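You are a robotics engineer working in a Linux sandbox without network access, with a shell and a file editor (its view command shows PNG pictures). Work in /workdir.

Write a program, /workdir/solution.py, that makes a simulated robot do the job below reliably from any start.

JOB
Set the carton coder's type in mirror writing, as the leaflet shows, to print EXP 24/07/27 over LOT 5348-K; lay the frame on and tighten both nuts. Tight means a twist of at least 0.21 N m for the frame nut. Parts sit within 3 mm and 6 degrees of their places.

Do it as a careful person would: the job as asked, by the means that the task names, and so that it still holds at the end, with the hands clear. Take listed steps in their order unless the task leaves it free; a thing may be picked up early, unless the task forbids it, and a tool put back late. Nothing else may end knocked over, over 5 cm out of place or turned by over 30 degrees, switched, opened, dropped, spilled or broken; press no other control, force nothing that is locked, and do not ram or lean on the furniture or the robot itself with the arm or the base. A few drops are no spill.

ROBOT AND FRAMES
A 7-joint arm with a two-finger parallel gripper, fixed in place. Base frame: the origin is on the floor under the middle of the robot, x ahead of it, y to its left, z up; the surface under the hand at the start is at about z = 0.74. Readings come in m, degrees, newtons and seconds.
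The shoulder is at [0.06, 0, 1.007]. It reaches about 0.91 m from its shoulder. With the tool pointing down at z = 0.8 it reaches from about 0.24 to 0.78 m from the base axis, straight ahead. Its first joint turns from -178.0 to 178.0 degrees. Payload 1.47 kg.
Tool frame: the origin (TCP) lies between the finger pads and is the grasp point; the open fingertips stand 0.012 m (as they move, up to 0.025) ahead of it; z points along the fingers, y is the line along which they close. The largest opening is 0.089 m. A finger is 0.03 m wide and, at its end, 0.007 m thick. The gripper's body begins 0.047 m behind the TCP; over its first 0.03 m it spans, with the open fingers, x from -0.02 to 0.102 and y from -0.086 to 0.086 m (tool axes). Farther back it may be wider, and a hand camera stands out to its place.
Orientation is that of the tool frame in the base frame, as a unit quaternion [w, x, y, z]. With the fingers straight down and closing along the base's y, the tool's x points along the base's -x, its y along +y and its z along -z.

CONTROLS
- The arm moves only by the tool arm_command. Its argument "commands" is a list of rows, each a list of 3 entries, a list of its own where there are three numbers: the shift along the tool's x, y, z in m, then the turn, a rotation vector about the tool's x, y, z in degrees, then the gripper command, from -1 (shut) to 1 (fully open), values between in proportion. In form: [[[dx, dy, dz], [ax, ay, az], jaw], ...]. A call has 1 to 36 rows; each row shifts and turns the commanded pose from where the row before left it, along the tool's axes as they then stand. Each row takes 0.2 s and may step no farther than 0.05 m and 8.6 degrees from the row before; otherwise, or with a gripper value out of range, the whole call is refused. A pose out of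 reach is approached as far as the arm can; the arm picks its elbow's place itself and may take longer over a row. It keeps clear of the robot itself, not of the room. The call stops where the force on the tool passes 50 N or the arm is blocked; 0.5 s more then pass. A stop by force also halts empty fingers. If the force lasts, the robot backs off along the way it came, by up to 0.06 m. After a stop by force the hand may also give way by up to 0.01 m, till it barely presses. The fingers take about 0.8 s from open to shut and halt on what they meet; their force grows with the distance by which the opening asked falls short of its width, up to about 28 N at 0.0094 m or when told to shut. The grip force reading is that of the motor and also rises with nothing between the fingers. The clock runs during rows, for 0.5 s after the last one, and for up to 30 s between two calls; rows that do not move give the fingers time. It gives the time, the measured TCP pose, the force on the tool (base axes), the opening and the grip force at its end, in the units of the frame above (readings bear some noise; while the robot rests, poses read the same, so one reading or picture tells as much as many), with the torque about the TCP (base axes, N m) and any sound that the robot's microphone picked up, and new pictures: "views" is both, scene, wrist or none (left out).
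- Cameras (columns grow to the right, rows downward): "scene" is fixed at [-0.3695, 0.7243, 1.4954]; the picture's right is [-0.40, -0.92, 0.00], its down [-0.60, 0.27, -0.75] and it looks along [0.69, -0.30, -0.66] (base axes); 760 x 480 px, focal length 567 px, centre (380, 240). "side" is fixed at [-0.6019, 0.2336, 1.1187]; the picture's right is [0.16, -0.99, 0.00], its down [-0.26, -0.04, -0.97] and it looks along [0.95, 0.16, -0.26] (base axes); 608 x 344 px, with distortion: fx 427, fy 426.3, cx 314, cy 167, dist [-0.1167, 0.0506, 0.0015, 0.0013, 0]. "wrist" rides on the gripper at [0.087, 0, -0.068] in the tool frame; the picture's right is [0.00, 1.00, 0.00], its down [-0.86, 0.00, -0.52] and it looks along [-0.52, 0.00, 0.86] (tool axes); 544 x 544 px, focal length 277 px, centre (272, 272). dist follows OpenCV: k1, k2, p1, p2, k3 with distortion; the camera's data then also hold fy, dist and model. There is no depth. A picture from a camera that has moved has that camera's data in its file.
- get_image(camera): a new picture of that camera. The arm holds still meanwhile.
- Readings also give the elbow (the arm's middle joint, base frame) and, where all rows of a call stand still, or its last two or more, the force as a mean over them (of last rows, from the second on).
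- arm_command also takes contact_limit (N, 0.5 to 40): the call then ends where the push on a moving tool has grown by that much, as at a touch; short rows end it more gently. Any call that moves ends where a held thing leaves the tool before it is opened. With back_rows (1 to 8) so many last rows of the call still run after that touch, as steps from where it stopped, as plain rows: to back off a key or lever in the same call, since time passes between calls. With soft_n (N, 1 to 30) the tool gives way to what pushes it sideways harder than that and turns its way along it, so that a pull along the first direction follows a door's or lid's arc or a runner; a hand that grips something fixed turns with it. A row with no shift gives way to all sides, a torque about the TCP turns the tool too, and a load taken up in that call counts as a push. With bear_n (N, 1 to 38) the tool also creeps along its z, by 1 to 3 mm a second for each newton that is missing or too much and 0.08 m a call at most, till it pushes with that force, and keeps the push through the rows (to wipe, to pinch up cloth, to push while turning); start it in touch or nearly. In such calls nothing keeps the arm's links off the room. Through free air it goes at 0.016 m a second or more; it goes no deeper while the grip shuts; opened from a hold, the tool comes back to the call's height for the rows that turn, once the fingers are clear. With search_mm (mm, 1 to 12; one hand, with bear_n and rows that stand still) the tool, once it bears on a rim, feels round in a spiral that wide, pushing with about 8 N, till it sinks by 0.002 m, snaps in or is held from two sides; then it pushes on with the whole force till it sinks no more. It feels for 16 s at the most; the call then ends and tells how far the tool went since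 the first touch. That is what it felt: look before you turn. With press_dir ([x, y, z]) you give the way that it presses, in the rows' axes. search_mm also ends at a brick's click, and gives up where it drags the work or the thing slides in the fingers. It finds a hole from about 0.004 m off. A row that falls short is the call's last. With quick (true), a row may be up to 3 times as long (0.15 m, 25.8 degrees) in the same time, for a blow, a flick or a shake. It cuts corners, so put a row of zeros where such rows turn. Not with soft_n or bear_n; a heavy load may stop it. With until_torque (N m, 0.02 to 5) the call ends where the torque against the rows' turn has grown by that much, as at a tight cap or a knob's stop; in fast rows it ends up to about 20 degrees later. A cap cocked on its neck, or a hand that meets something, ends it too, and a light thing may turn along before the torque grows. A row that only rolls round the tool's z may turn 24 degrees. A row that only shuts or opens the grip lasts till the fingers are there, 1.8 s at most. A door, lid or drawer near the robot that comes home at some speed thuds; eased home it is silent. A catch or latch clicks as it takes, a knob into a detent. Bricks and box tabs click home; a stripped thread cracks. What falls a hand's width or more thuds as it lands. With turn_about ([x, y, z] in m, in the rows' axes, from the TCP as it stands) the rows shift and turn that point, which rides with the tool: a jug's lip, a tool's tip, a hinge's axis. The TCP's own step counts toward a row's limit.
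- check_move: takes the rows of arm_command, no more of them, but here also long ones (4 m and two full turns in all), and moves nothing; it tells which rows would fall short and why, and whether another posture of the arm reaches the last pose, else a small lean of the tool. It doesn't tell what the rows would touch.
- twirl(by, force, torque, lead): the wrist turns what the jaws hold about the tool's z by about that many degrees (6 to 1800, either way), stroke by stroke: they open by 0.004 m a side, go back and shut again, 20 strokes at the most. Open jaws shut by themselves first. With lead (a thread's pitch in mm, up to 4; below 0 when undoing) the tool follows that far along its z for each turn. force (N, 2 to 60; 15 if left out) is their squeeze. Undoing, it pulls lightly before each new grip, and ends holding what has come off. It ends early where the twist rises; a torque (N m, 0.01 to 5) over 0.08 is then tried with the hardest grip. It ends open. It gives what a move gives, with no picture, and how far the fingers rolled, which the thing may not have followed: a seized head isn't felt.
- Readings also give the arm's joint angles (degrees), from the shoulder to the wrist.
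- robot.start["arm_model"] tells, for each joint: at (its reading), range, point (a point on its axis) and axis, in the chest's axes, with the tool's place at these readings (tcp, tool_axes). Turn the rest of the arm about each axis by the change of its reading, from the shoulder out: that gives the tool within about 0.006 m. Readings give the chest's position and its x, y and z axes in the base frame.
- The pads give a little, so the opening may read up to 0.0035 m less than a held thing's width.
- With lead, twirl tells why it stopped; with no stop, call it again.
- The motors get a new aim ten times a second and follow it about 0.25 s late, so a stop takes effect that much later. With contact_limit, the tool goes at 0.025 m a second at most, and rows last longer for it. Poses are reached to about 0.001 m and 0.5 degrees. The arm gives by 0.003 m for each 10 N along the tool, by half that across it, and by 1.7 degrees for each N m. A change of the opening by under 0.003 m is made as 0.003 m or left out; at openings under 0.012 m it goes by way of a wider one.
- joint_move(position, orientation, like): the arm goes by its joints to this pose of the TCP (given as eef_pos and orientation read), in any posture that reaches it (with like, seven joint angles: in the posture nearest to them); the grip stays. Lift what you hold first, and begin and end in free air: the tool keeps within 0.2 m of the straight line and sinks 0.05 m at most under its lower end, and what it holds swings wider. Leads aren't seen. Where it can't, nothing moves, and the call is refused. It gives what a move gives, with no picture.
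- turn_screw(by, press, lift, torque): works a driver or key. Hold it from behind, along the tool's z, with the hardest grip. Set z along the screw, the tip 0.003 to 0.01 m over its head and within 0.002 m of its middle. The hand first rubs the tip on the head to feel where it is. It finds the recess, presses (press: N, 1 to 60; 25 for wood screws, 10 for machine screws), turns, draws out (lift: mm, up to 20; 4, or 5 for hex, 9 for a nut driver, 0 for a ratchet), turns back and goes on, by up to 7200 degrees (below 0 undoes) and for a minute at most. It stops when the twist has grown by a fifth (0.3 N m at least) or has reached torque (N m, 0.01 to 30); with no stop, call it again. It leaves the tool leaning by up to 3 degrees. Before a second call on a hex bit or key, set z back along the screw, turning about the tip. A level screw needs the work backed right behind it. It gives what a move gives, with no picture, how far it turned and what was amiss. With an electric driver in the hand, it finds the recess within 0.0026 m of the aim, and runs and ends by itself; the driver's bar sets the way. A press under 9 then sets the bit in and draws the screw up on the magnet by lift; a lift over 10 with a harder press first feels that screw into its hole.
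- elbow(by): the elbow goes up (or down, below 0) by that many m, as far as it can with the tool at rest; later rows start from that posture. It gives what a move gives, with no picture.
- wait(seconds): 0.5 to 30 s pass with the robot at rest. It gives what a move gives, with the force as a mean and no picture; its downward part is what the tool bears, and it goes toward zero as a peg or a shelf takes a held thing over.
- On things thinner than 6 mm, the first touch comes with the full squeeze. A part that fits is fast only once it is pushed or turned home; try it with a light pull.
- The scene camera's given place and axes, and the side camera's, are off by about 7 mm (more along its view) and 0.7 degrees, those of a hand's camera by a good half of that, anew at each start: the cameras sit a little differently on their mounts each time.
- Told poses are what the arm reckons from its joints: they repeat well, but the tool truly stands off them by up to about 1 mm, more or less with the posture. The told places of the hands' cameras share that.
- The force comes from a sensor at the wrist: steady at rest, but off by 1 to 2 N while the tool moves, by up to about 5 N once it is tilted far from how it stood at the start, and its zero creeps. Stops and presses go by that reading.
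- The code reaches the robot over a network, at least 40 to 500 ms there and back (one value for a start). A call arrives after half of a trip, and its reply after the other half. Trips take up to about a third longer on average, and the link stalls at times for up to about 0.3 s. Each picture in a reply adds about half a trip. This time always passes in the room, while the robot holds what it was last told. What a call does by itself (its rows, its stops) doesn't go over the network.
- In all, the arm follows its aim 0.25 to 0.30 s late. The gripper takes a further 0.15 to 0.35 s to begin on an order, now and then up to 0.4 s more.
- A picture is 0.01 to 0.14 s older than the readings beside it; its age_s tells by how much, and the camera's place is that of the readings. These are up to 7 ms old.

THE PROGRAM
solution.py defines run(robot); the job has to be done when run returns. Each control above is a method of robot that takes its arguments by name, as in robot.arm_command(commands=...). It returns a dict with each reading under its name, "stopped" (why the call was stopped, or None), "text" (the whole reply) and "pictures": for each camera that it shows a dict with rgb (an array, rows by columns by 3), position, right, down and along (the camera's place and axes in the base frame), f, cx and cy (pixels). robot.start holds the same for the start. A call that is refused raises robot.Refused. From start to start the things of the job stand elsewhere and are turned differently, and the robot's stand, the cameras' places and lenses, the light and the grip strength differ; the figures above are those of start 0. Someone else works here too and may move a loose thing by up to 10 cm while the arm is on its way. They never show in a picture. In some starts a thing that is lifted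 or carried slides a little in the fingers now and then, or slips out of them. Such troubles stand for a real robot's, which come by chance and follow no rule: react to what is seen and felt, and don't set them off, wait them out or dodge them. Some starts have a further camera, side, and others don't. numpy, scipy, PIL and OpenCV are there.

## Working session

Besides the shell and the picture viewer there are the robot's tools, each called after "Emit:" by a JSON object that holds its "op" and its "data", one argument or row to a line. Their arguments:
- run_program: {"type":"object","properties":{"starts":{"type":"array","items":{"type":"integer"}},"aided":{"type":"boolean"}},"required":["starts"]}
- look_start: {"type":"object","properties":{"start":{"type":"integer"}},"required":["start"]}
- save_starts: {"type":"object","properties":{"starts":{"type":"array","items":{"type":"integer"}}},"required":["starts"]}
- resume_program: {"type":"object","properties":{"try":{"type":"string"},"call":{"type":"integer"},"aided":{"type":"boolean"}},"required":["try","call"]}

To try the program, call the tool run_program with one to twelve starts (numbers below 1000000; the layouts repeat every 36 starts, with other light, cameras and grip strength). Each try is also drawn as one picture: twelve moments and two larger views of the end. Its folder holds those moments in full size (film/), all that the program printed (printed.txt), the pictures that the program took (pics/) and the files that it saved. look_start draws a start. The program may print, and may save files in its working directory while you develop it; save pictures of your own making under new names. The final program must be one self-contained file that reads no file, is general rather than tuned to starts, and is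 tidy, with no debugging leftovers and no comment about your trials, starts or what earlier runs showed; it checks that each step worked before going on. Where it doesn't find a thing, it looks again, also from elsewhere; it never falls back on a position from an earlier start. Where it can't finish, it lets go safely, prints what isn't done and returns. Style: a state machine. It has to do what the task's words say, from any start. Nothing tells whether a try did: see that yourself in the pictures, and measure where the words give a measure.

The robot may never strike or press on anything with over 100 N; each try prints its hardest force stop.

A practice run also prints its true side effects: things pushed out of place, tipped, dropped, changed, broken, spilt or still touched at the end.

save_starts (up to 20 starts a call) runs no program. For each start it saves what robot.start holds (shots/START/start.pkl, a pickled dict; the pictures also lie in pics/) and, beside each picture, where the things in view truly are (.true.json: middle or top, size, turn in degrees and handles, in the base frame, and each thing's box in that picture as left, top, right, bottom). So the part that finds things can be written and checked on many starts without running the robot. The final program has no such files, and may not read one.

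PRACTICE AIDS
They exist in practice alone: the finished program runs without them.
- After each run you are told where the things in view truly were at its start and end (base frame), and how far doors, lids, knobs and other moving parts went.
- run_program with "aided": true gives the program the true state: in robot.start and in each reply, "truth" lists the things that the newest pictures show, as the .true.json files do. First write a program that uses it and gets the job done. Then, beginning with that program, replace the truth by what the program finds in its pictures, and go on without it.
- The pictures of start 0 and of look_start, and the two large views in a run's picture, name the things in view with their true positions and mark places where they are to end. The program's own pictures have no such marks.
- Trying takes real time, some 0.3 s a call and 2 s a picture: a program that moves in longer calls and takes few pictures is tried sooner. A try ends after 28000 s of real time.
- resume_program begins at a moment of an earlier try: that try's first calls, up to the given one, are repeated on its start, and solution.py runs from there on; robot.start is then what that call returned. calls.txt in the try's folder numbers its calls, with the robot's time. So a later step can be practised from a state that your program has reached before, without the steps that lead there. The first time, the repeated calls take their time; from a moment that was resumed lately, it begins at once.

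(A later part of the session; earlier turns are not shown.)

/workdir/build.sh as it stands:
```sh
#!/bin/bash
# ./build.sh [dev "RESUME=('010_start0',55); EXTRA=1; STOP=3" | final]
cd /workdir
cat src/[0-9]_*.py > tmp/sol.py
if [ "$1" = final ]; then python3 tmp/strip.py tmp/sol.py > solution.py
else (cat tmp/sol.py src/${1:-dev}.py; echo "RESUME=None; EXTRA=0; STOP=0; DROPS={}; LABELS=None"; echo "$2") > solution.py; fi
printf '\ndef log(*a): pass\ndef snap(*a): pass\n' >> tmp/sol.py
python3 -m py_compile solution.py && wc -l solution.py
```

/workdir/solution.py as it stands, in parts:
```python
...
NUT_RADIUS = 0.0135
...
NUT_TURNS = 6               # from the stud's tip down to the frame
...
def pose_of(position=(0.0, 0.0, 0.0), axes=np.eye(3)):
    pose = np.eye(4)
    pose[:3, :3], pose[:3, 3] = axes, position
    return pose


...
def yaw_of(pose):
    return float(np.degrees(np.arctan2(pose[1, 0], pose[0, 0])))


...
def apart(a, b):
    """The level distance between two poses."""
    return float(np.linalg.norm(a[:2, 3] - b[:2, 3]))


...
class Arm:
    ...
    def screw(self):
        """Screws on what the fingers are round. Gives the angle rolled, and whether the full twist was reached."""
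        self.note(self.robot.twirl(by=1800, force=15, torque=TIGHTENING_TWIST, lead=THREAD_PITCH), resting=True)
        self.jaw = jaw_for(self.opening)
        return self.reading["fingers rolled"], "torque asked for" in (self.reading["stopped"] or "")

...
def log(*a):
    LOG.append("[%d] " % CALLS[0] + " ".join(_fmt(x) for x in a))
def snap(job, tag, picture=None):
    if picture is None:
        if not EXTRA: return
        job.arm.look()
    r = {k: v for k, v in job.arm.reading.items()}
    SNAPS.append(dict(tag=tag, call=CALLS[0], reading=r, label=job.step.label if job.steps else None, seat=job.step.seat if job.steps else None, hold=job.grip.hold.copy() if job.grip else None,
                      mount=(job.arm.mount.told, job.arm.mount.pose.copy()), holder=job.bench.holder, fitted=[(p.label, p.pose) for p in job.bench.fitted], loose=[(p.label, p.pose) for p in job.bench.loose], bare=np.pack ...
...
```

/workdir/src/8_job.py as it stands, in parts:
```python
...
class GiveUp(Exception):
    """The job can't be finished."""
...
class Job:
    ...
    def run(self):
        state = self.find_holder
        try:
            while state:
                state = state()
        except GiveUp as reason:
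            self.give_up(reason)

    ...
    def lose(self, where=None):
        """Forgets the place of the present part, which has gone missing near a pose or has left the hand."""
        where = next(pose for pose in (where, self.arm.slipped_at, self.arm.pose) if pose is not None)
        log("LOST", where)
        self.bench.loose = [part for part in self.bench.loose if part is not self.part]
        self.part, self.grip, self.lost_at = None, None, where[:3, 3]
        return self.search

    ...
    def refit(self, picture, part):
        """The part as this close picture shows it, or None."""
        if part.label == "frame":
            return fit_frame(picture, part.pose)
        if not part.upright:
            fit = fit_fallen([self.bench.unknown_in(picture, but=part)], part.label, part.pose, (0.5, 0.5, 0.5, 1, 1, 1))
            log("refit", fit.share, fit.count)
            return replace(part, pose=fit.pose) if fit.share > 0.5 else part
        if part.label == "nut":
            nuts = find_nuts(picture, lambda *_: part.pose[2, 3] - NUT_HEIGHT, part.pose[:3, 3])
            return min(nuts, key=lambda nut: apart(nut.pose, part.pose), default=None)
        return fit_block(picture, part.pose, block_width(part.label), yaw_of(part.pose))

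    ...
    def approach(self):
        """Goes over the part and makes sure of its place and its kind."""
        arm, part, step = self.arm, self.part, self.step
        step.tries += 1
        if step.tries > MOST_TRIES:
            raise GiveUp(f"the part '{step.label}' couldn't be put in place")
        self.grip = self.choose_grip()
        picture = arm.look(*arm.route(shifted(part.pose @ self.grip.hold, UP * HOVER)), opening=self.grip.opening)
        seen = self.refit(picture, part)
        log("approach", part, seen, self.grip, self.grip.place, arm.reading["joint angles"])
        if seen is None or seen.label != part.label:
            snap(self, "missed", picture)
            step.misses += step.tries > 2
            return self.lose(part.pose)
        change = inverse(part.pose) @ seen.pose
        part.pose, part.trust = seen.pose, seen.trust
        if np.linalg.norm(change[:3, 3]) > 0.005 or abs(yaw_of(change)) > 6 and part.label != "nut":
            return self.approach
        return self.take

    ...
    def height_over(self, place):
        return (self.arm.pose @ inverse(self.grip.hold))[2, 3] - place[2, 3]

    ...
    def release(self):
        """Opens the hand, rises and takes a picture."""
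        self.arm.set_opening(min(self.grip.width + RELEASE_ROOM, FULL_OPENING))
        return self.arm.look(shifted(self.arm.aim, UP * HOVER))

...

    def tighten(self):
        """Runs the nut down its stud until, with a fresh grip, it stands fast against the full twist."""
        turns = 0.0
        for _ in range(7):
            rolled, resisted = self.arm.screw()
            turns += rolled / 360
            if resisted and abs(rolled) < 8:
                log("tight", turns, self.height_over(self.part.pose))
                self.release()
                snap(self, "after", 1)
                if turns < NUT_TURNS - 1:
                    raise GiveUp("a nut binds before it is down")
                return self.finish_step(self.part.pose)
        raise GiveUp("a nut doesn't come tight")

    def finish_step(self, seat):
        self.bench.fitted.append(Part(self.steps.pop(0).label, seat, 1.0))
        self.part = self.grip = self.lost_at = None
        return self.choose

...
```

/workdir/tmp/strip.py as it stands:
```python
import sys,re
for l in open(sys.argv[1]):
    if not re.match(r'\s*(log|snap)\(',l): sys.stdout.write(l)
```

View /workdir/tmp/v1.png

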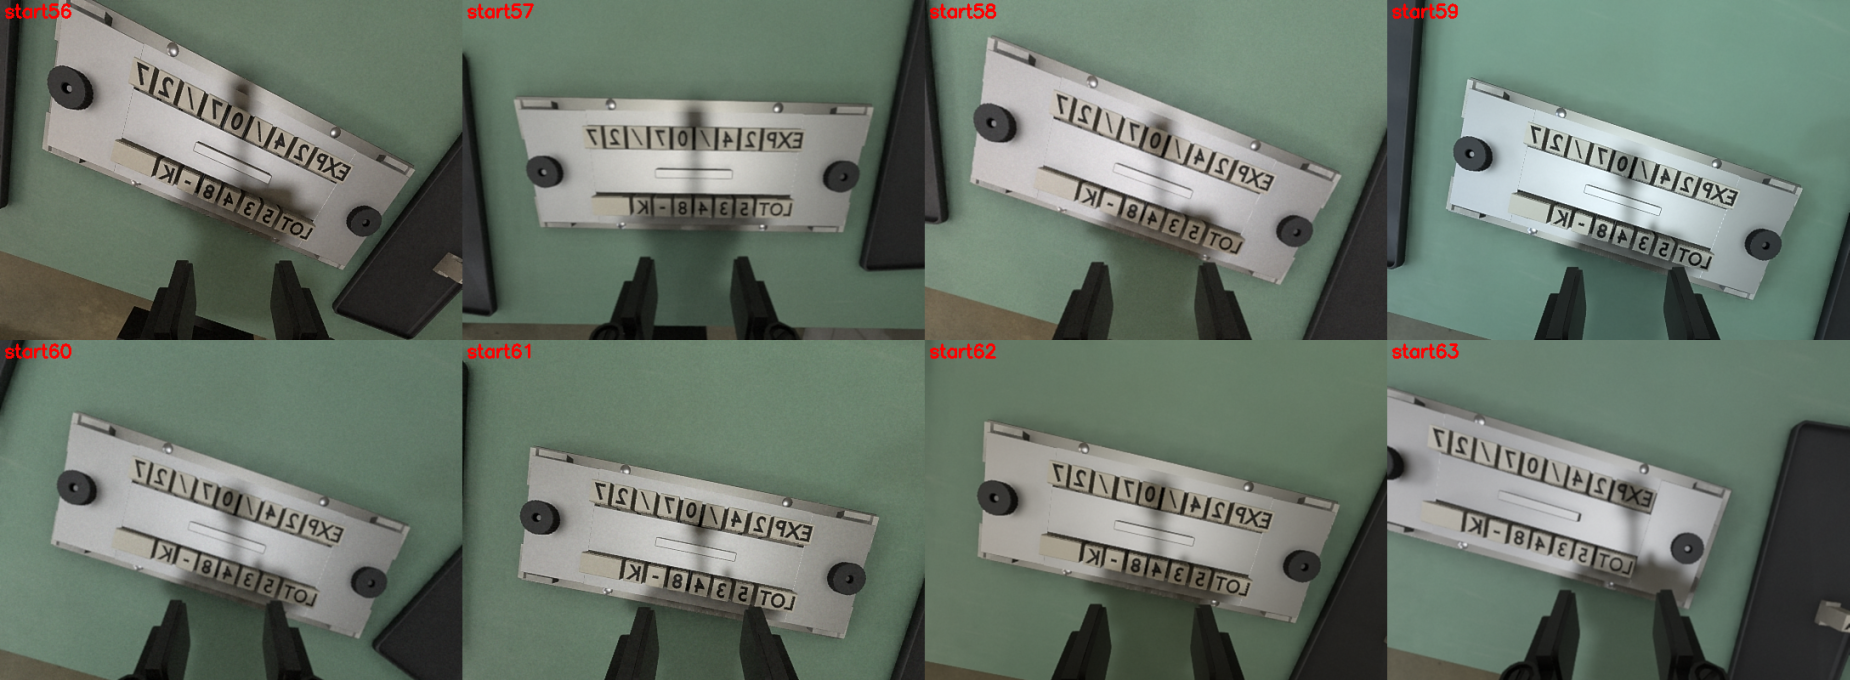

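```bash
cd /workdir && for s in 61 62 63; do echo == $s; awk '/== choose nut/{f=1} f' runs/028_start$s/log.txt | grep -E "twirl|tight |lowered|shut|miss|felt|approach nut<|\+" | cut -c1-250; done; grep -il -E "crack|thud" runs/028*/log.txt; grep -h -i "sound" runs/028*/log.txt | cut -c1-200 | sort | uniq -c | head
```

```text
== 61
[321] approach nut<257.6 387.6 756.0|0.00 0.00 0.00> t0.35 nut<257.6 388.0 756.0|0.00 0.00 0.00> t0.49 grip(h63 l0 z12 o42 D) None [39.0, 8.3, 23.9, 135.2, -5.4, 37.4, 3.8]
[324] shut 0.0271 0.0270 <-0.4 0.4 0.1|0.06 -0.10 -0.20>
[329] lowered 0.0059 True [ -0.2   0.  -10.1]
[330]   + twirl fingers rolled: 1090.0 / strokes: 7
[331]   + twirl fingers rolled: 900.0 / strokes: 6
[332]   + twirl fingers rolled: 134.0 / strokes: 3 / stopped: the twist at the wrist rose to the torque asked for
[333]   + twirl fingers rolled: 243.0 / strokes: 6 / stopped: the twist at the wrist rose to the torque asked for
[334]   + twirl fingers rolled: 590.0 / strokes: 8
[335]   + twirl fingers rolled: 1.0 / strokes: 2 / stopped: the twist at the wrist rose to the torque asked for
[335] tight 8.2167 -0.0017
[339] approach nut<191.4 481.9 756.0|0.00 0.00 0.00> t0.42 nut<190.7 482.4 756.0|0.00 0.00 0.00> t0.49 grip(h75 l0 z12 o42 D) None [57.8, 18.5, 17.7, 121.0, -8.6, 41.6, 6.4]
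[342] shut 0.0281 0.0270 <-0.3 -0.6 0.0|-0.16 0.02 -0.29>
[348] lowered 0.0058 True [  0.    0.6 -10.2]
[349]   + twirl fingers rolled: 1080.0 / strokes: 7
[350]   + twirl fingers rolled: 900.0 / strokes: 6
[351]   + twirl fingers rolled: 196.0 / strokes: 4 / stopped: the twist at the wrist rose to the torque asked for
[352]   + twirl fingers rolled: 1.0 / strokes: 2 / stopped: the twist at the wrist rose to the torque asked for
[352] tight 6.0472 -0.0013
== 62
[314] approach nut<121.2 494.1 756.0|0.00 0.00 0.00> t0.43 nut<120.5 494.3 756.0|0.00 0.00 0.00> t0.48 grip(h83 l0 z12 o42 D) None [53.9, 20.3, 30.0, 120.6, -14.4, 42.8, 10.1]
[317] shut 0.0272 0.0270 <0.6 0.1 -0.1|0.00 0.00 0.07>
[324] lowered 0.0056 True [  0.1  -0.3 -10.4]
[325]   + twirl fingers rolled: 1090.0 / strokes: 7
[326]   + twirl fingers rolled: 900.0 / strokes: 6
[327]   + twirl fingers rolled: 133.0 / strokes: 3 / stopped: the twist at the wrist rose to the torque asked for
[328]   + twirl fingers rolled: 1.0 / strokes: 2 / stopped: the twist at the wrist rose to the torque asked for
[328] tight 5.9000 -0.0015
[332] approach nut<665.6 143.7 756.0|0.00 0.00 0.00> t0.48 nut<666.1 144.3 756.0|0.00 0.00 0.00> t0.60 grip(h13 l0 z12 o42 D) None [20.1, 39.0, -8.6, 87.2, 6.6, 54.3, -3.7]
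[335] shut 0.0276 0.0270 <-0.1 -0.1 0.1|0.01 -0.11 0.13>
[343] lowered 0.0060 True [  0.1   0.4 -10. ]
[344]   + twirl fingers rolled: 1080.0 / strokes: 7
[345]   + twirl fingers rolled: 900.0 / strokes: 6
[346]   + twirl fingers rolled: 206.0 / strokes: 4 / stopped: the twist at the wrist rose to the torque asked for
[347]   + twirl fingers rolled: 373.0 / strokes: 5 / stopped: the twist at the wrist rose to the torque asked for
[348]   + twirl fingers rolled: 1.0 / strokes: 2 / stopped: the twist at the wrist rose to the torque asked for
[348] tight 7.1111 -0.0022
== 63
[322] approach nut<209.5 443.7 756.0|0.00 0.00 0.00> t0.30 nut<208.3 443.4 756.0|0.00 0.00 0.00> t0.63 grip(h51 l24 z16 o42 relay w27 f1.00) <161.4 563.5 782.0|0.00 0.00 58.41> [79.3, 5.7, -10.6, 145.3, -43.1, 8.6, 59.4]
[325] shut 0.0276 0.0270 <0.3 -0.2 0.3|0.17 -0.20 0.18>
[331] lowered -0.0001 True [ -0.1  -0.  -16.1]
[335] approach nut<161.4 563.5 782.0|0.00 0.00 58.41> t0.63 nut<160.8 564.2 782.0|0.00 0.00 0.00> t0.43 grip(h61 l0 z12 o42 D) None [71.6, 27.8, 9.5, 101.0, -5.8, 51.9, -36.1]
[337] shut 0.0429 0.0270 <0.5 -0.8 -13.2|-0.14 -0.22 -0.05>
[337] NOTE miss stopped in row 7: the force on the tool changed by as much as was asked; the commanded pose now lies on the row's line, as far along as the tool got 0.0429
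[347] approach nut<161.0 563.8 781.8|0.00 0.00 0.00> t0.54 nut<161.6 564.2 781.8|0.00 0.00 0.00> t0.65 grip(h-60 l0 z12 o42 D) None [97.3, 28.8, -20.2, 101.1, 11.9, 52.2, 132.1]
[350] shut 0.0273 0.0270 <-0.8 0.2 -0.2|0.21 0.14 -0.25>
[356] lowered 0.0055 True [ -0.1  -0.3 -10.5]
[357]   + twirl fingers rolled: 1090.0 / strokes: 7
[358]   + twirl fingers rolled: 900.0 / strokes: 6
[359]   + twirl fingers rolled: 182.0 / strokes: 4 / stopped: the twist at the wrist rose to the torque asked for
[360]   + twirl fingers rolled: 754.0 / strokes: 8 / stopped: the twist at the wrist rose to the torque asked for
[361]   + twirl fingers rolled: 1.0 / strokes: 2 / stopped: the twist at the wrist rose to the torque asked for
[361] tight 8.1306 0.0025
[365] approach nut<-87.0 629.2 756.0|0.00 0.00 0.00> t0.43 nut<-87.4 629.4 756.0|0.00 0.00 0.00> t0.49 grip(h103 l0 z12 o42 D) None [83.4, 47.1, 28.5, 78.6, -23.6, 60.4, 12.5]
[368] shut 0.0276 0.0270 <-0.4 -0.4 0.0|0.09 -0.07 -0.25>
[374] lowered 0.0057 True [  0.   -0.5 -10.3]
[375]   + twirl fingers rolled: 1070.0 / strokes: 7
[376]   + twirl fingers rolled: 900.0 / strokes: 6
[377]   + twirl fingers rolled: 362.0 / strokes: 5 / stopped: the twist at the wrist rose to the torque asked for
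[378]   + twirl fingers rolled: 579.0 / strokes: 8
[379]   + twirl fingers rolled: 1.0 / strokes: 2 / stopped: the twist at the wrist rose to the torque asked for
[379] tight 8.0889 0.0024
```

```bash
cd /workdir && awk -F'[][]' '$2>=320 && $2<=347' runs/028_start63/log.txt | cut -c1-230; ls runs/028_start63/pics | grep png | tail -22 | tr '\n' ' '; sed -n 333,340p runs/028_start63/calls.txt; cat runs/028_start63/pics/$(ls runs/028_start63/pics | grep json | tail -1) | head -c 600; for f in runs/016*/log.txt runs/02[78]*/log.txt; do awk '/== tighten/{if(s)print s; s=""} /twirl/{s=s" "$6 ($0~/torque asked/?"T":"")} END{print s}' $f; done | awk '{k=0; for(i=1;i<=NF;i++){ if($i~/T/){k=i;break} } print k, NF}' | sort | uniq -c
```

```text
[320] sits 0.6756 frame 0.0008
[320] == choose nut clock 613 real 616
[320] == approach nut clock 613 real 616
[322] collar 0.8649 0.4242
[322] approach nut<209.5 443.7 756.0|0.00 0.00 0.00> t0.30 nut<208.3 443.4 756.0|0.00 0.00 0.00> t0.63 grip(h51 l24 z16 o42 relay w27 f1.00) <161.4 563.5 782.0|0.00 0.00 58.41> [79.3, 5.7, -10.6, 145.3, -43.1, 8.6, 59.4]
[322] == take nut clock 616 real 619
[325] shut 0.0276 0.0270 <0.3 -0.2 0.3|0.17 -0.20 0.18>
[327] == stand_aside nut clock 624 real 627
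[331] lowered -0.0001 True [ -0.1  -0.  -16.1]
[333] place <161.4 563.5 782.0|0.00 0.00 58.41> grip(h51 l24 z15 o42 relay w28 f1.00) [58.5, 18.8, 19.8, 123.0, 20.0, 20.4, -51.0]
[333] == approach nut clock 636 real 643
[335] collar 0.7614 0.2689
[335] approach nut<161.4 563.5 782.0|0.00 0.00 58.41> t0.63 nut<160.8 564.2 782.0|0.00 0.00 0.00> t0.43 grip(h61 l0 z12 o42 D) None [71.6, 27.8, 9.5, 101.0, -5.8, 51.9, -36.1]
[335] == take nut clock 639 real 646
[337] shut 0.0429 0.0270 <0.5 -0.8 -13.2|-0.14 -0.22 -0.05>
[337] NOTE miss stopped in row 7: the force on the tool changed by as much as was asked; the commanded pose now lies on the row's line, as far along as the tool got 0.0429
[339] LOST <160.8 564.2 782.0|0.00 0.00 0.00>
[339] == search nut clock 646 real 656
[341] spot <87.2 394.7 746.1|-49.37 127.44 20.45> 0.4597
[341] spot <166.0 561.6 774.6|28.59 102.05 -21.94> 0.7942
[341] spot <197.1 723.9 748.6|42.72 98.34 -32.78> 0.4113
[341] spot <39.4 576.7 748.6|42.72 98.34 -32.78> 0.4771
[341] spot <185.1 510.2 750.0|-35.18 84.92 35.18> 0.4939
[341] spot <51.4 742.4 757.9|-49.38 24.59 119.22> 0.3604
[341] spot <14.3 707.4 757.9|-49.38 24.59 119.22> 0.3733
[341] spot <-33.8 637.7 755.4|88.76 31.55 -115.68> 0.3377
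[341] spot <140.8 670.7 748.6|42.72 98.34 -32.78> 0.3150
[341] spot <118.5 649.4 748.6|42.72 98.34 -32.78> 0.3154
[344] fallen <161.2 563.9 781.8|-0.17 -0.38 -30.34> 0.8604 191 29
[344] collar 0.8182 0.3214
[344] == choose nut clock 657 real 669
[344] == approach nut clock 657 real 669
[347] collar 0.8977 0.3529
[347] approach nut<161.0 563.8 781.8|0.00 0.00 0.00> t0.54 nut<161.6 564.2 781.8|0.00 0.00 0.00> t0.65 grip(h-60 l0 z12 o42 D) None [97.3, 28.8, -20.2, 101.1, 11.9, 52.2, 132.1]
[347] == take nut clock 665 real 675
339_wrist.png 345_wrist.png 352_wrist.png 354_wrist.png 360_wrist.png 366_wrist.png 368_wrist.png 374_wrist.png 379_wrist.png 381_wrist.png 388_wrist.png 389_wrist.png 390_wrist.png 391_wrist.png 394_wrist.png 400_wrist.png 414_wrist.png 416_wrist.png 422_wrist.png 435_wrist.png 437_wrist.png 439_wrist.png 333 636.4 s arm_command
334 637.0 s check_move
335 639.1 s arm_command
336 641.8 s arm_command
337 643.9 s arm_command
338 644.8 s arm_command
339 646.0 s arm_command
340 646.1 s check_move
{"position": [0.3251, 0.4657, 0.9899], "right": [0.8706, -0.492, 0.0002], "down": [-0.481, -0.8512, 0.2101], "along": [-0.1033, -0.183, -0.9777], "f": 277.4, "cx": 272.0, "cy": 272.0, "age_s": 0.031}      1 0 0
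      6 3 3
     24 3 4
      4 3 5
      4 3 6
      3 3 7
```

```bash
cd /workdir && python3 - <<'E'
import cv2,numpy as np
ims=[]
for n in (374,379,381,388,394,400):
    im=cv2.imread('runs/028_start63/pics/%d_wrist.png'%n); cv2.putText(im,str(n),(5,20),0,0.7,(0,0,255),2); ims.append(im)
cv2.imwrite('tmp/v1.png',np.vstack([np.hstack(ims[:3]),np.hstack(ims[3:])]))
E
grep -E "twirl" runs/016_start37/log.txt runs/016_start49/log.txt | cut -c1-150
```

```text
runs/016_start37/log.txt:[295]   + twirl fingers rolled: 1090.0 / strokes: 7
runs/016_start37/log.txt:[296]   + twirl fingers rolled: 900.0 / strokes: 6
runs/016_start37/log.txt:[297]   + twirl fingers rolled: 133.0 / strokes: 3 / stopped: the twist at the wrist rose to the torque asked for
runs/016_start37/log.txt:[302]   + twirl fingers rolled: 1.0 / strokes: 2 / stopped: the twist at the wrist rose to the torque asked for
runs/016_start37/log.txt:[307]   + twirl fingers rolled: 1.0 / strokes: 2 / stopped: the twist at the wrist rose to the torque asked for
runs/016_start37/log.txt:[312]   + twirl fingers rolled: 59.0 / strokes: 4 / stopped: the twist at the wrist rose to the torque asked for
runs/016_start37/log.txt:[317]   + twirl fingers rolled: 1.0 / strokes: 2 / stopped: the twist at the wrist rose to the torque asked for
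runs/016_start49/log.txt:[317]   + twirl fingers rolled: 1090.0 / strokes: 7
runs/016_start49/log.txt:[318]   + twirl fingers rolled: 900.0 / strokes: 6
runs/016_start49/log.txt:[319]   + twirl fingers rolled: 133.0 / strokes: 3 / stopped: the twist at the wrist rose to the torque asked for
runs/016_start49/log.txt:[324]   + twirl fingers rolled: 1.0 / strokes: 2 / stopped: the twist at the wrist rose to the torque asked for
runs/016_start49/log.txt:[329]   + twirl fingers rolled: 1.0 / strokes: 2 / stopped: the twist at the wrist rose to the torque asked for
runs/016_start49/log.txt:[334]   + twirl fingers rolled: 328.0 / strokes: 5 / stopped: the twist at the wrist rose to the torque asked for
runs/016_start49/log.txt:[339]   + twirl fingers rolled: 570.0 / strokes: 8 / stopped: the twist at the wrist rose to the torque asked for
```

View /workdir/tmp/v1.png

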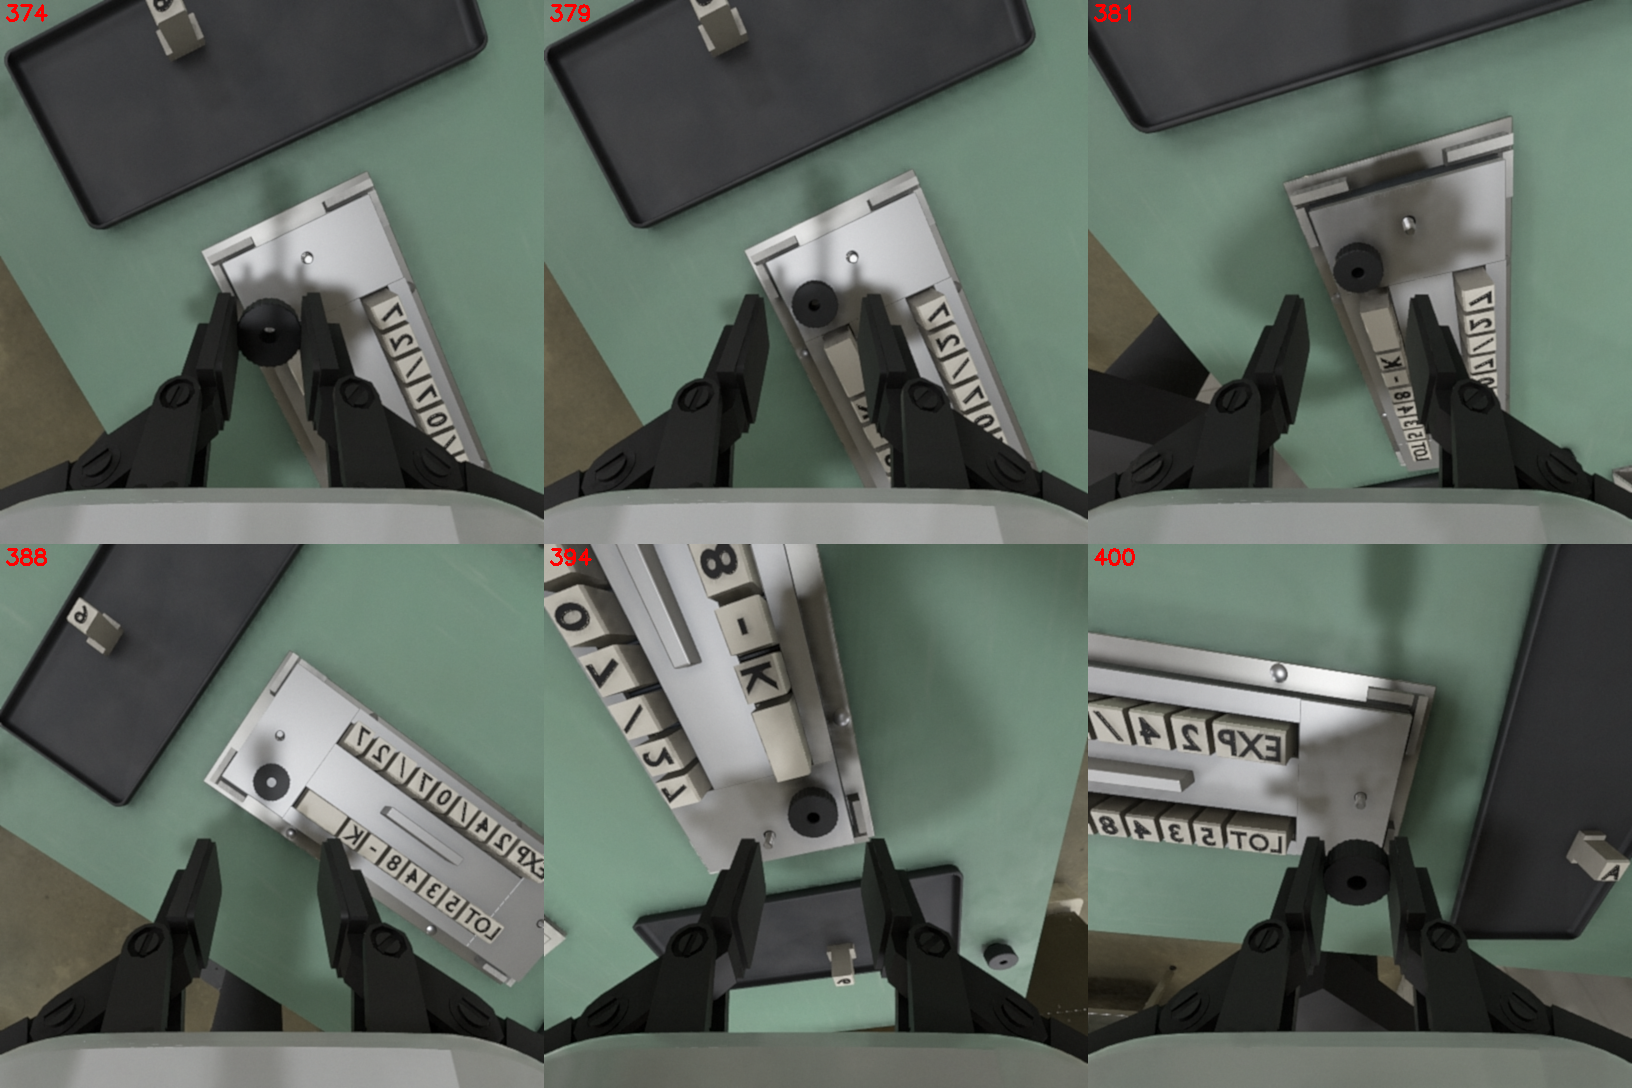

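```bash
cd /workdir && python3 - <<'E'
p='src/8_job.py'; s=open(p).read()
s=s.replace('''            return min(nuts, key=lambda nut: apart(nut.pose, part.pose), default=None)
''','''            nuts = [replace(nut, pose=pose_of(nut.pose[:3, 3], part.pose[:3, :3])) for nut in nuts]
            return min(nuts, key=lambda nut: apart(nut.pose, part.pose), default=None)
''')
s=s.replace('''abs(yaw_of(change)) > 6 and part.label != "nut":''','''abs(yaw_of(change)) > 6:''')
a=s.index('    def tighten(self):'); b=s.index('    def finish_step')
s=s[:a]+'''    def tighten(self):
        """Runs the nut down its stud until, with a fresh grip, it stands fast against the full twist."""
        turns, stops = 0.0, 0
        for _ in range(10):
            rolled, resisted = self.arm.screw()
            turns, stops = turns + rolled / 360, stops + resisted
            if self.arm.opening < 1.5 * NUT_RADIUS:
                self.release()
                return self.lose(self.part.pose)
            if resisted and (abs(rolled) < 8 or stops > 3):     # the fingers may slip on a tight nut
                log("tight", turns, self.height_over(self.part.pose), self.arm.opening)
                self.release()
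                snap(self, "after", 1)
                if turns < NUT_TURNS - 1:
                    raise GiveUp("a nut binds before it is down")
                return self.finish_step(self.part.pose)
        raise GiveUp("a nut doesn't come tight")

'''+s[b:]
s=s.replace("        except GiveUp as reason:\n","        except (GiveUp, self.robot.Refused) as reason:\n")
open(p,'w').write(s)
E
./build.sh dev "" && cp solution.py tmp/good_028.py
```

```text
2172 solution.py
```

Emit:
{"op": "run_program", "data": {
  "starts": [64,65,66,67,68,69,70,71]
}}

```text
start 64: the program ran to its end; ended at 976 s after 337 calls; force stops 0; side effects: none; picture: runs/029_start64/film.png
truly, at the start (base frame, m): expiry word type block middle [0.268, -0.063, 0.757], turned 27.0 degrees; figure two type block middle [0.515, -0.244, 0.761], turned -92.0 degrees; figure four type block middle [0.582, -0.197, 0.761], turned -92.0 degrees; slash type block middle [0.458, 0.311, 0.761], turned -80.0 degrees; figure nought type block middle [0.383, -0.24, 0.761], turned -92.0 degrees; figure seven type block middle [0.579, 0.383, 0.761], turned -80.0 degrees; slash type block middle [0.393, 0.299, 0.761], turned -80.0 degrees; figure two type block middle [0.523, 0.322, 0.761], turned -80.0 degrees; figure seven type block middle [0.581, -0.247, 0.761], turned -92.0 degrees; lot word type block middle [0.288, 0.316, 0.757], turned 152.0 degrees; figure five type block middle [0.385, -0.19, 0.761], turned -92.0 degrees; figure three type block middle [0.451, -0.192, 0.761], turned -92.0 degrees; figure four type block middle [0.588, 0.334, 0.761], turned -80.0 degrees; figure eight type block middle [0.514, 0.372, 0.761], turned -80.0 degrees; dash type block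 middle [0.384, 0.348, 0.761], turned -80.0 degrees; letter k type block middle [0.516, -0.194, 0.761], turned -92.0 degrees
truly, at the end (base frame, m): expiry word type block middle [0.476, -0.011, 0.769], turned -90.0 degrees; figure two type block middle [0.476, 0.132, 0.769], turned -90.0 degrees; figure four type block middle [0.475, 0.037, 0.769], turned -90.0 degrees; slash type block middle [0.475, 0.113, 0.769], turned -90.0 degrees; figure nought type block middle [0.476, 0.075, 0.769], turned -90.0 degrees; figure seven type block middle [0.476, 0.151, 0.769], turned -90.0 degrees; slash type block middle [0.476, 0.056, 0.769], turned -90.0 degrees; figure two type block middle [0.476, 0.018, 0.769], turned -90.0 degrees; figure seven type block middle [0.475, 0.094, 0.769], turned -90.0 degrees; lot word type block middle [0.416, -0.011, 0.769], turned -90.0 degrees; figure five type block middle [0.416, 0.018, 0.769], turned -90.0 degrees; figure three type block middle [0.416, 0.037, 0.769], turned -90.0 degrees; figure four type block middle [0.415, 0.056, 0.769], turned -90.0 degrees; figure eight type block middle [0.416, 0.075, 0.769], turned -90.0 degrees; dash type block middle [0.416, 0.094, 0.769], turned -90.0 degrees; letter k type block middle [0.415, 0.113, 0.769], turned -90.0 degrees
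Done: the type is set, the frame is on and both nuts are tight.
left 0 real 1223

start 65: the program ran to its end; ended at 1085 s after 362 calls; force stops 0; side effects: none; picture: runs/029_start65/film.png
truly, at the start (base frame, m): expiry word type block middle [0.088, 0.455, 0.757], turned -170.0 degrees; figure two type block middle [0.499, 0.261, 0.761], turned -71.0 degrees; figure four type block middle [0.545, 0.33, 0.761], turned -71.0 degrees; slash type block middle [0.055, 0.609, 0.761], turned -43.0 degrees; figure nought type block middle [0.374, 0.217, 0.761], turned -71.0 degrees; figure seven type block middle [0.107, 0.74, 0.761], turned -43.0 degrees; slash type block middle [0.01, 0.56, 0.761], turned -43.0 degrees; figure two type block middle [0.099, 0.657, 0.761], turned -43.0 degrees; figure seven type block middle [0.561, 0.282, 0.761], turned -71.0 degrees; lot word type block middle [0.119, 0.382, 0.757], turned 100.0 degrees; figure five type block middle [0.358, 0.264, 0.761], turned -71.0 degrees; figure three type block middle [0.42, 0.286, 0.761], turned -71.0 degrees; figure four type block middle [0.144, 0.706, 0.761], turned -43.0 degrees; figure eight type block middle [0.062, 0.691, 0.761], turned -43.0 degrees; dash type block middle [-0.027, 0.594, 0.761], turned -43.0 degrees; letter k type block middle [0.483, 0.308, 0.761], turned -71.0 degrees
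truly, at the end (base frame, m): expiry word type block middle [0.309, 0.435, 0.769], turned -45.0 degrees; figure two type block middle [0.209, 0.536, 0.769], turned -45.0 degrees; figure four type block middle [0.219, 0.44, 0.769], turned -45.0 degrees; slash type block middle [0.261, 0.482, 0.769], turned -45.0 degrees; figure nought type block middle [0.249, 0.495, 0.769], turned -45.0 degrees; figure seven type block middle [0.235, 0.509, 0.769], turned -45.0 degrees; slash type block middle [0.222, 0.522, 0.769], turned -45.0 degrees; figure two type block middle [0.289, 0.455, 0.769], turned -45.0 degrees; figure seven type block middle [0.195, 0.549, 0.769], turned -45.0 degrees; lot word type block middle [0.267, 0.392, 0.769], turned -45.0 degrees; figure five type block middle [0.246, 0.413, 0.769], turned -45.0 degrees; figure three type block middle [0.233, 0.426, 0.769], turned -46.0 degrees; figure four type block middle [0.275, 0.468, 0.769], turned -45.0 degrees; figure eight type block middle [0.206, 0.453, 0.769], turned -45.0 degrees; dash type block middle [0.193, 0.467, 0.769], turned -45.0 degrees; letter k type block middle [0.179, 0.48, 0.769], turned -45.0 degrees
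Done: the type is set, the frame is on and both nuts are tight.
left 0 real 1384

start 66: the program ran to its end; ended at 1188 s after 404 calls; force stops 0; side effects: none; picture: runs/029_start66/film.png
truly, at the start (base frame, m): expiry word type block middle [0.335, -0.131, 0.757], turned -86.0 degrees; figure two type block middle [0.51, -0.295, 0.761], turned -81.0 degrees; figure four type block middle [0.567, -0.235, 0.761], turned -81.0 degrees; slash type block middle [0.481, 0.257, 0.761], turned -95.0 degrees; figure nought type block middle [0.38, -0.316, 0.761], turned -81.0 degrees; figure seven type block middle [0.617, 0.295, 0.761], turned -95.0 degrees; slash type block middle [0.416, 0.263, 0.761], turned -95.0 degrees; figure two type block middle [0.547, 0.251, 0.761], turned -95.0 degrees; figure seven type block middle [0.575, -0.284, 0.761], turned -81.0 degrees; lot word type block middle [0.327, 0.396, 0.757], turned 36.0 degrees; figure five type block middle [0.372, -0.267, 0.761], turned -81.0 degrees; figure three type block middle [0.437, -0.256, 0.761], turned -81.0 degrees; figure four type block middle [0.613, 0.245, 0.761], turned -95.0 degrees; figure eight type block middle [0.552, 0.301, 0.761], turned -95.0 degrees; dash type block middle [0.42, 0.313, 0.761], turned -95.0 degrees; letter k type block middle [0.502, -0.245, 0.761], turned -81.0 degrees
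truly, at the end (base frame, m): expiry word type block middle [0.476, -0.061, 0.769], turned -90.0 degrees; figure two type block middle [0.476, 0.082, 0.769], turned -90.0 degrees; figure four type block middle [0.476, -0.014, 0.769], turned -90.0 degrees; slash type block middle [0.476, 0.005, 0.769], turned -90.0 degrees; figure nought type block middle [0.476, 0.025, 0.769], turned -90.0 degrees; figure seven type block middle [0.476, 0.101, 0.769], turned -90.0 degrees; slash type block middle [0.476, 0.062, 0.769], turned -90.0 degrees; figure two type block middle [0.476, -0.033, 0.769], turned -90.0 degrees; figure seven type block middle [0.476, 0.044, 0.769], turned -90.0 degrees; lot word type block middle [0.416, -0.06, 0.769], turned -90.0 degrees; figure five type block middle [0.416, -0.032, 0.769], turned -90.0 degrees; figure three type block middle [0.416, -0.013, 0.769], turned -90.0 degrees; figure four type block middle [0.416, 0.006, 0.769], turned -90.0 degrees; figure eight type block middle [0.416, 0.024, 0.769], turned -90.0 degrees; dash type block middle [0.416, 0.044, 0.769], turned -90.0 degrees; letter k type block middle [0.416, 0.063, 0.769], turned -90.0 degrees
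Done: the type is set, the frame is on and both nuts are tight.
left 0 real 1432

start 67: the program ran to its end; ended at 1007 s after 371 calls; force stops 0; side effects: none; picture: runs/029_start67/film.png
truly, at the start (base frame, m): expiry word type block middle [0.32, 0.284, 0.757], turned 65.0 degrees; figure two type block middle [0.526, 0.28, 0.761], turned -47.0 degrees; figure four type block middle [0.54, 0.361, 0.761], turned -47.0 degrees; slash type block middle [0.101, 0.646, 0.761], turned -32.0 degrees; figure nought type block middle [0.43, 0.189, 0.761], turned -47.0 degrees; figure seven type block middle [0.129, 0.784, 0.761], turned -32.0 degrees; slash type block middle [0.065, 0.59, 0.761], turned -32.0 degrees; figure two type block middle [0.136, 0.702, 0.761], turned -32.0 degrees; figure seven type block middle [0.574, 0.325, 0.761], turned -47.0 degrees; lot word type block middle [0.25, 0.353, 0.757], turned -100.0 degrees; figure five type block middle [0.396, 0.225, 0.761], turned -47.0 degrees; figure three type block middle [0.444, 0.271, 0.761], turned -47.0 degrees; figure four type block middle [0.171, 0.757, 0.761], turned -32.0 degrees; figure eight type block middle [0.094, 0.728, 0.761], turned -32.0 degrees; dash type block middle [0.023, 0.617, 0.761], turned -32.0 degrees; letter k type block middle [0.492, 0.316, 0.761], turned -47.0 degrees
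truly, at the end (base frame, m): expiry word type block middle [0.379, 0.435, 0.769], turned -45.0 degrees; figure two type block middle [0.278, 0.536, 0.769], turned -45.0 degrees; figure four type block middle [0.346, 0.469, 0.769], turned -45.0 degrees; slash type block middle [0.292, 0.522, 0.769], turned -45.0 degrees; figure nought type block middle [0.319, 0.495, 0.769], turned -45.0 degrees; figure seven type block middle [0.265, 0.549, 0.769], turned -45.0 degrees; slash type block middle [0.332, 0.482, 0.769], turned -45.0 degrees; figure two type block middle [0.359, 0.455, 0.769], turned -45.0 degrees; figure seven type block middle [0.305, 0.509, 0.769], turned -45.0 degrees; lot word type block middle [0.337, 0.392, 0.769], turned -45.0 degrees; figure five type block middle [0.317, 0.412, 0.769], turned -45.0 degrees; figure three type block middle [0.303, 0.426, 0.769], turned -45.0 degrees; figure four type block middle [0.29, 0.44, 0.769], turned -45.0 degrees; figure eight type block middle [0.276, 0.453, 0.769], turned -45.0 degrees; dash type block middle [0.263, 0.467, 0.769], turned -45.0 degrees; letter k type block middle [0.249, 0.48, 0.769], turned -45.0 degrees
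Done: the type is set, the frame is on and both nuts are tight.
left 0 real 1251

start 68: the program ran to its end; ended at 1196 s after 422 calls; force stops 0; side effects: none; picture: runs/029_start68/film.png
truly, at the start (base frame, m): expiry word type block middle [0.461, 0.225, 0.757], turned -127.0 degrees; figure two type block middle [0.719, 0.211, 0.761], turned -46.0 degrees; figure four type block middle [0.732, 0.293, 0.761], turned -46.0 degrees; slash type block middle [0.246, 0.546, 0.761], turned -44.0 degrees; figure nought type block middle [0.624, 0.119, 0.761], turned -46.0 degrees; figure seven type block middle [0.303, 0.675, 0.761], turned -44.0 degrees; slash type block middle [0.2, 0.499, 0.761], turned -44.0 degrees; figure two type block middle [0.292, 0.593, 0.761], turned -44.0 degrees; figure seven type block middle [0.767, 0.257, 0.761], turned -46.0 degrees; lot word type block middle [0.291, 0.304, 0.757], turned 170.0 degrees; figure five type block middle [0.59, 0.155, 0.761], turned -46.0 degrees; figure three type block middle [0.637, 0.201, 0.761], turned -46.0 degrees; figure four type block middle [0.339, 0.64, 0.761], turned -44.0 degrees; figure eight type block middle [0.257, 0.628, 0.761], turned -44.0 degrees; dash type block middle [0.164, 0.534, 0.761], turned -44.0 degrees; letter k type block middle [0.684, 0.247, 0.761], turned -46.0 degrees
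truly, at the end (base frame, m): expiry word type block middle [0.521, 0.364, 0.769], turned -45.0 degrees; figure two type block middle [0.42, 0.465, 0.769], turned -45.0 degrees; figure four type block middle [0.432, 0.369, 0.769], turned -45.0 degrees; slash type block middle [0.474, 0.411, 0.769], turned -45.0 degrees; figure nought type block middle [0.461, 0.425, 0.769], turned -45.0 degrees; figure seven type block middle [0.447, 0.438, 0.769], turned -45.0 degrees; slash type block middle [0.434, 0.451, 0.769], turned -45.0 degrees; figure two type block middle [0.501, 0.384, 0.769], turned -45.0 degrees; figure seven type block middle [0.407, 0.478, 0.769], turned -45.0 degrees; lot word type block middle [0.479, 0.321, 0.769], turned -45.0 degrees; figure five type block middle [0.459, 0.342, 0.769], turned -45.0 degrees; figure three type block middle [0.445, 0.355, 0.769], turned -45.0 degrees; figure four type block middle [0.488, 0.398, 0.769], turned -45.0 degrees; figure eight type block middle [0.418, 0.382, 0.769], turned -45.0 degrees; dash type block middle [0.405, 0.395, 0.769], turned -45.0 degrees; letter k type block middle [0.391, 0.409, 0.769], turned -45.0 degrees
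Done: the type is set, the frame is on and both nuts are tight.
left 0 real 1392

start 69: the program ran to its end; ended at 950 s after 324 calls; force stops 0; side effects: none; picture: runs/029_start69/film.png
truly, at the start (base frame, m): expiry word type block middle [0.384, 0.187, 0.757], turned -18.0 degrees; figure two type block middle [0.581, 0.196, 0.761], turned -44.0 degrees; figure four type block middle [0.591, 0.279, 0.761], turned -44.0 degrees; slash type block middle [0.128, 0.544, 0.761], turned -46.0 degrees; figure nought type block middle [0.489, 0.101, 0.761], turned -44.0 degrees; figure seven type block middle [0.189, 0.671, 0.761], turned -46.0 degrees; slash type block middle [0.08, 0.498, 0.761], turned -46.0 degrees; figure two type block middle [0.176, 0.589, 0.761], turned -46.0 degrees; figure seven type block middle [0.627, 0.244, 0.761], turned -44.0 degrees; lot word type block middle [0.23, 0.38, 0.757], turned -103.0 degrees; figure five type block middle [0.453, 0.136, 0.761], turned -44.0 degrees; figure three type block middle [0.499, 0.183, 0.761], turned -44.0 degrees; figure four type block middle [0.223, 0.635, 0.761], turned -46.0 degrees; figure eight type block middle [0.141, 0.626, 0.761], turned -46.0 degrees; dash type block middle [0.046, 0.535, 0.761], turned -46.0 degrees; letter k type block middle [0.545, 0.231, 0.761], turned -44.0 degrees
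truly, at the end (base frame, m): expiry word type block middle [0.451, 0.364, 0.769], turned -45.0 degrees; figure two type block middle [0.35, 0.465, 0.769], turned -45.0 degrees; figure four type block middle [0.417, 0.398, 0.769], turned -45.0 degrees; slash type block middle [0.404, 0.411, 0.769], turned -45.0 degrees; figure nought type block middle [0.39, 0.425, 0.769], turned -45.0 degrees; figure seven type block middle [0.336, 0.479, 0.769], turned -45.0 degrees; slash type block middle [0.363, 0.452, 0.769], turned -45.0 degrees; figure two type block middle [0.431, 0.384, 0.769], turned -45.0 degrees; figure seven type block middle [0.377, 0.438, 0.769], turned -45.0 degrees; lot word type block middle [0.408, 0.322, 0.769], turned -45.0 degrees; figure five type block middle [0.388, 0.342, 0.769], turned -45.0 degrees; figure three type block middle [0.375, 0.355, 0.769], turned -45.0 degrees; figure four type block middle [0.361, 0.369, 0.769], turned -45.0 degrees; figure eight type block middle [0.348, 0.383, 0.769], turned -45.0 degrees; dash type block middle [0.334, 0.396, 0.769], turned -45.0 degrees; letter k type block middle [0.321, 0.41, 0.769], turned -45.0 degrees
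Done: the type is set, the frame is on and both nuts are tight.
left 0 real 1159

start 70: the program ran to its end; ended at 1066 s after 373 calls; force stops 0; side effects: none; picture: runs/029_start70/film.png
truly, at the start (base frame, m): expiry word type block middle [0.07, 0.455, 0.757], turned 160.0 degrees; figure two type block middle [0.465, 0.228, 0.761], turned -45.0 degrees; figure four type block middle [0.476, 0.31, 0.761], turned -45.0 degrees; slash type block middle [0.115, 0.63, 0.761], turned -37.0 degrees; figure nought type block middle [0.372, 0.134, 0.761], turned -45.0 degrees; figure seven type block middle [0.154, 0.765, 0.761], turned -37.0 degrees; slash type block middle [0.075, 0.577, 0.761], turned -37.0 degrees; figure two type block middle [0.154, 0.683, 0.761], turned -37.0 degrees; figure seven type block middle [0.512, 0.274, 0.761], turned -45.0 degrees; lot word type block middle [0.142, 0.344, 0.757], turned -7.0 degrees; figure five type block middle [0.336, 0.17, 0.761], turned -45.0 degrees; figure three type block middle [0.383, 0.216, 0.761], turned -45.0 degrees; figure four type block middle [0.194, 0.735, 0.761], turned -37.0 degrees; figure eight type block middle [0.115, 0.713, 0.761], turned -37.0 degrees; dash type block middle [0.035, 0.607, 0.761], turned -37.0 degrees; letter k type block middle [0.43, 0.263, 0.761], turned -45.0 degrees
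truly, at the end (base frame, m): expiry word type block middle [0.345, 0.399, 0.769], turned -45.0 degrees; figure two type block middle [0.244, 0.5, 0.769], turned -46.0 degrees; figure four type block middle [0.311, 0.433, 0.769], turned -45.0 degrees; slash type block middle [0.257, 0.486, 0.769], turned -45.0 degrees; figure nought type block middle [0.284, 0.46, 0.769], turned -45.0 degrees; figure seven type block middle [0.231, 0.514, 0.769], turned -45.0 degrees; slash type block middle [0.298, 0.446, 0.769], turned -45.0 degrees; figure two type block middle [0.324, 0.42, 0.769], turned -45.0 degrees; figure seven type block middle [0.271, 0.473, 0.769], turned -45.0 degrees; lot word type block middle [0.302, 0.357, 0.769], turned -45.0 degrees; figure five type block middle [0.282, 0.377, 0.769], turned -45.0 degrees; figure three type block middle [0.269, 0.39, 0.769], turned -45.0 degrees; figure four type block middle [0.255, 0.404, 0.769], turned -45.0 degrees; figure eight type block middle [0.242, 0.418, 0.769], turned -45.0 degrees; dash type block middle [0.229, 0.431, 0.769], turned -45.0 degrees; letter k type block middle [0.215, 0.445, 0.769], turned -45.0 degrees
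Done: the type is set, the frame is on and both nuts are tight.
left 0 real 1338

start 71: the program ran to its end; ended at 974 s after 357 calls; force stops 0; side effects: none; picture: runs/029_start71/film.png
truly, at the start (base frame, m): expiry word type block middle [0.312, 0.329, 0.757], turned 174.0 degrees; figure two type block middle [0.61, 0.309, 0.761], turned -46.0 degrees; figure four type block middle [0.623, 0.391, 0.761], turned -46.0 degrees; slash type block middle [0.192, 0.672, 0.761], turned -37.0 degrees; figure nought type block middle [0.515, 0.217, 0.761], turned -46.0 degrees; figure seven type block middle [0.231, 0.808, 0.761], turned -37.0 degrees; slash type block middle [0.153, 0.619, 0.761], turned -37.0 degrees; figure two type block middle [0.232, 0.725, 0.761], turned -37.0 degrees; figure seven type block middle [0.657, 0.355, 0.761], turned -46.0 degrees; lot word type block middle [0.377, 0.253, 0.757], turned 24.0 degrees; figure five type block middle [0.48, 0.253, 0.761], turned -46.0 degrees; figure three type block middle [0.528, 0.299, 0.761], turned -46.0 degrees; figure four type block middle [0.271, 0.778, 0.761], turned -37.0 degrees; figure eight type block middle [0.192, 0.755, 0.761], turned -37.0 degrees; dash type block middle [0.113, 0.649, 0.761], turned -37.0 degrees; letter k type block middle [0.575, 0.345, 0.761], turned -46.0 degrees
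truly, at the end (base frame, m): expiry word type block middle [0.45, 0.435, 0.769], turned -45.0 degrees; figure two type block middle [0.43, 0.455, 0.769], turned -45.0 degrees; figure four type block middle [0.417, 0.469, 0.769], turned -45.0 degrees; slash type block middle [0.363, 0.522, 0.769], turned -45.0 degrees; figure nought type block middle [0.39, 0.496, 0.769], turned -45.0 degrees; figure seven type block middle [0.336, 0.549, 0.769], turned -45.0 degrees; slash type block middle [0.403, 0.482, 0.769], turned -45.0 degrees; figure two type block middle [0.35, 0.536, 0.769], turned -45.0 degrees; figure seven type block middle [0.376, 0.509, 0.769], turned -45.0 degrees; lot word type block middle [0.408, 0.393, 0.769], turned -45.0 degrees; figure five type block middle [0.388, 0.413, 0.769], turned -45.0 degrees; figure three type block middle [0.374, 0.426, 0.769], turned -45.0 degrees; figure four type block middle [0.361, 0.44, 0.769], turned -45.0 degrees; figure eight type block middle [0.347, 0.454, 0.769], turned -45.0 degrees; dash type block middle [0.334, 0.467, 0.769], turned -45.0 degrees; letter k type block middle [0.32, 0.48, 0.769], turned -45.0 degrees
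Done: the type is set, the frame is on and both nuts are tight.
left 0 real 1202
```

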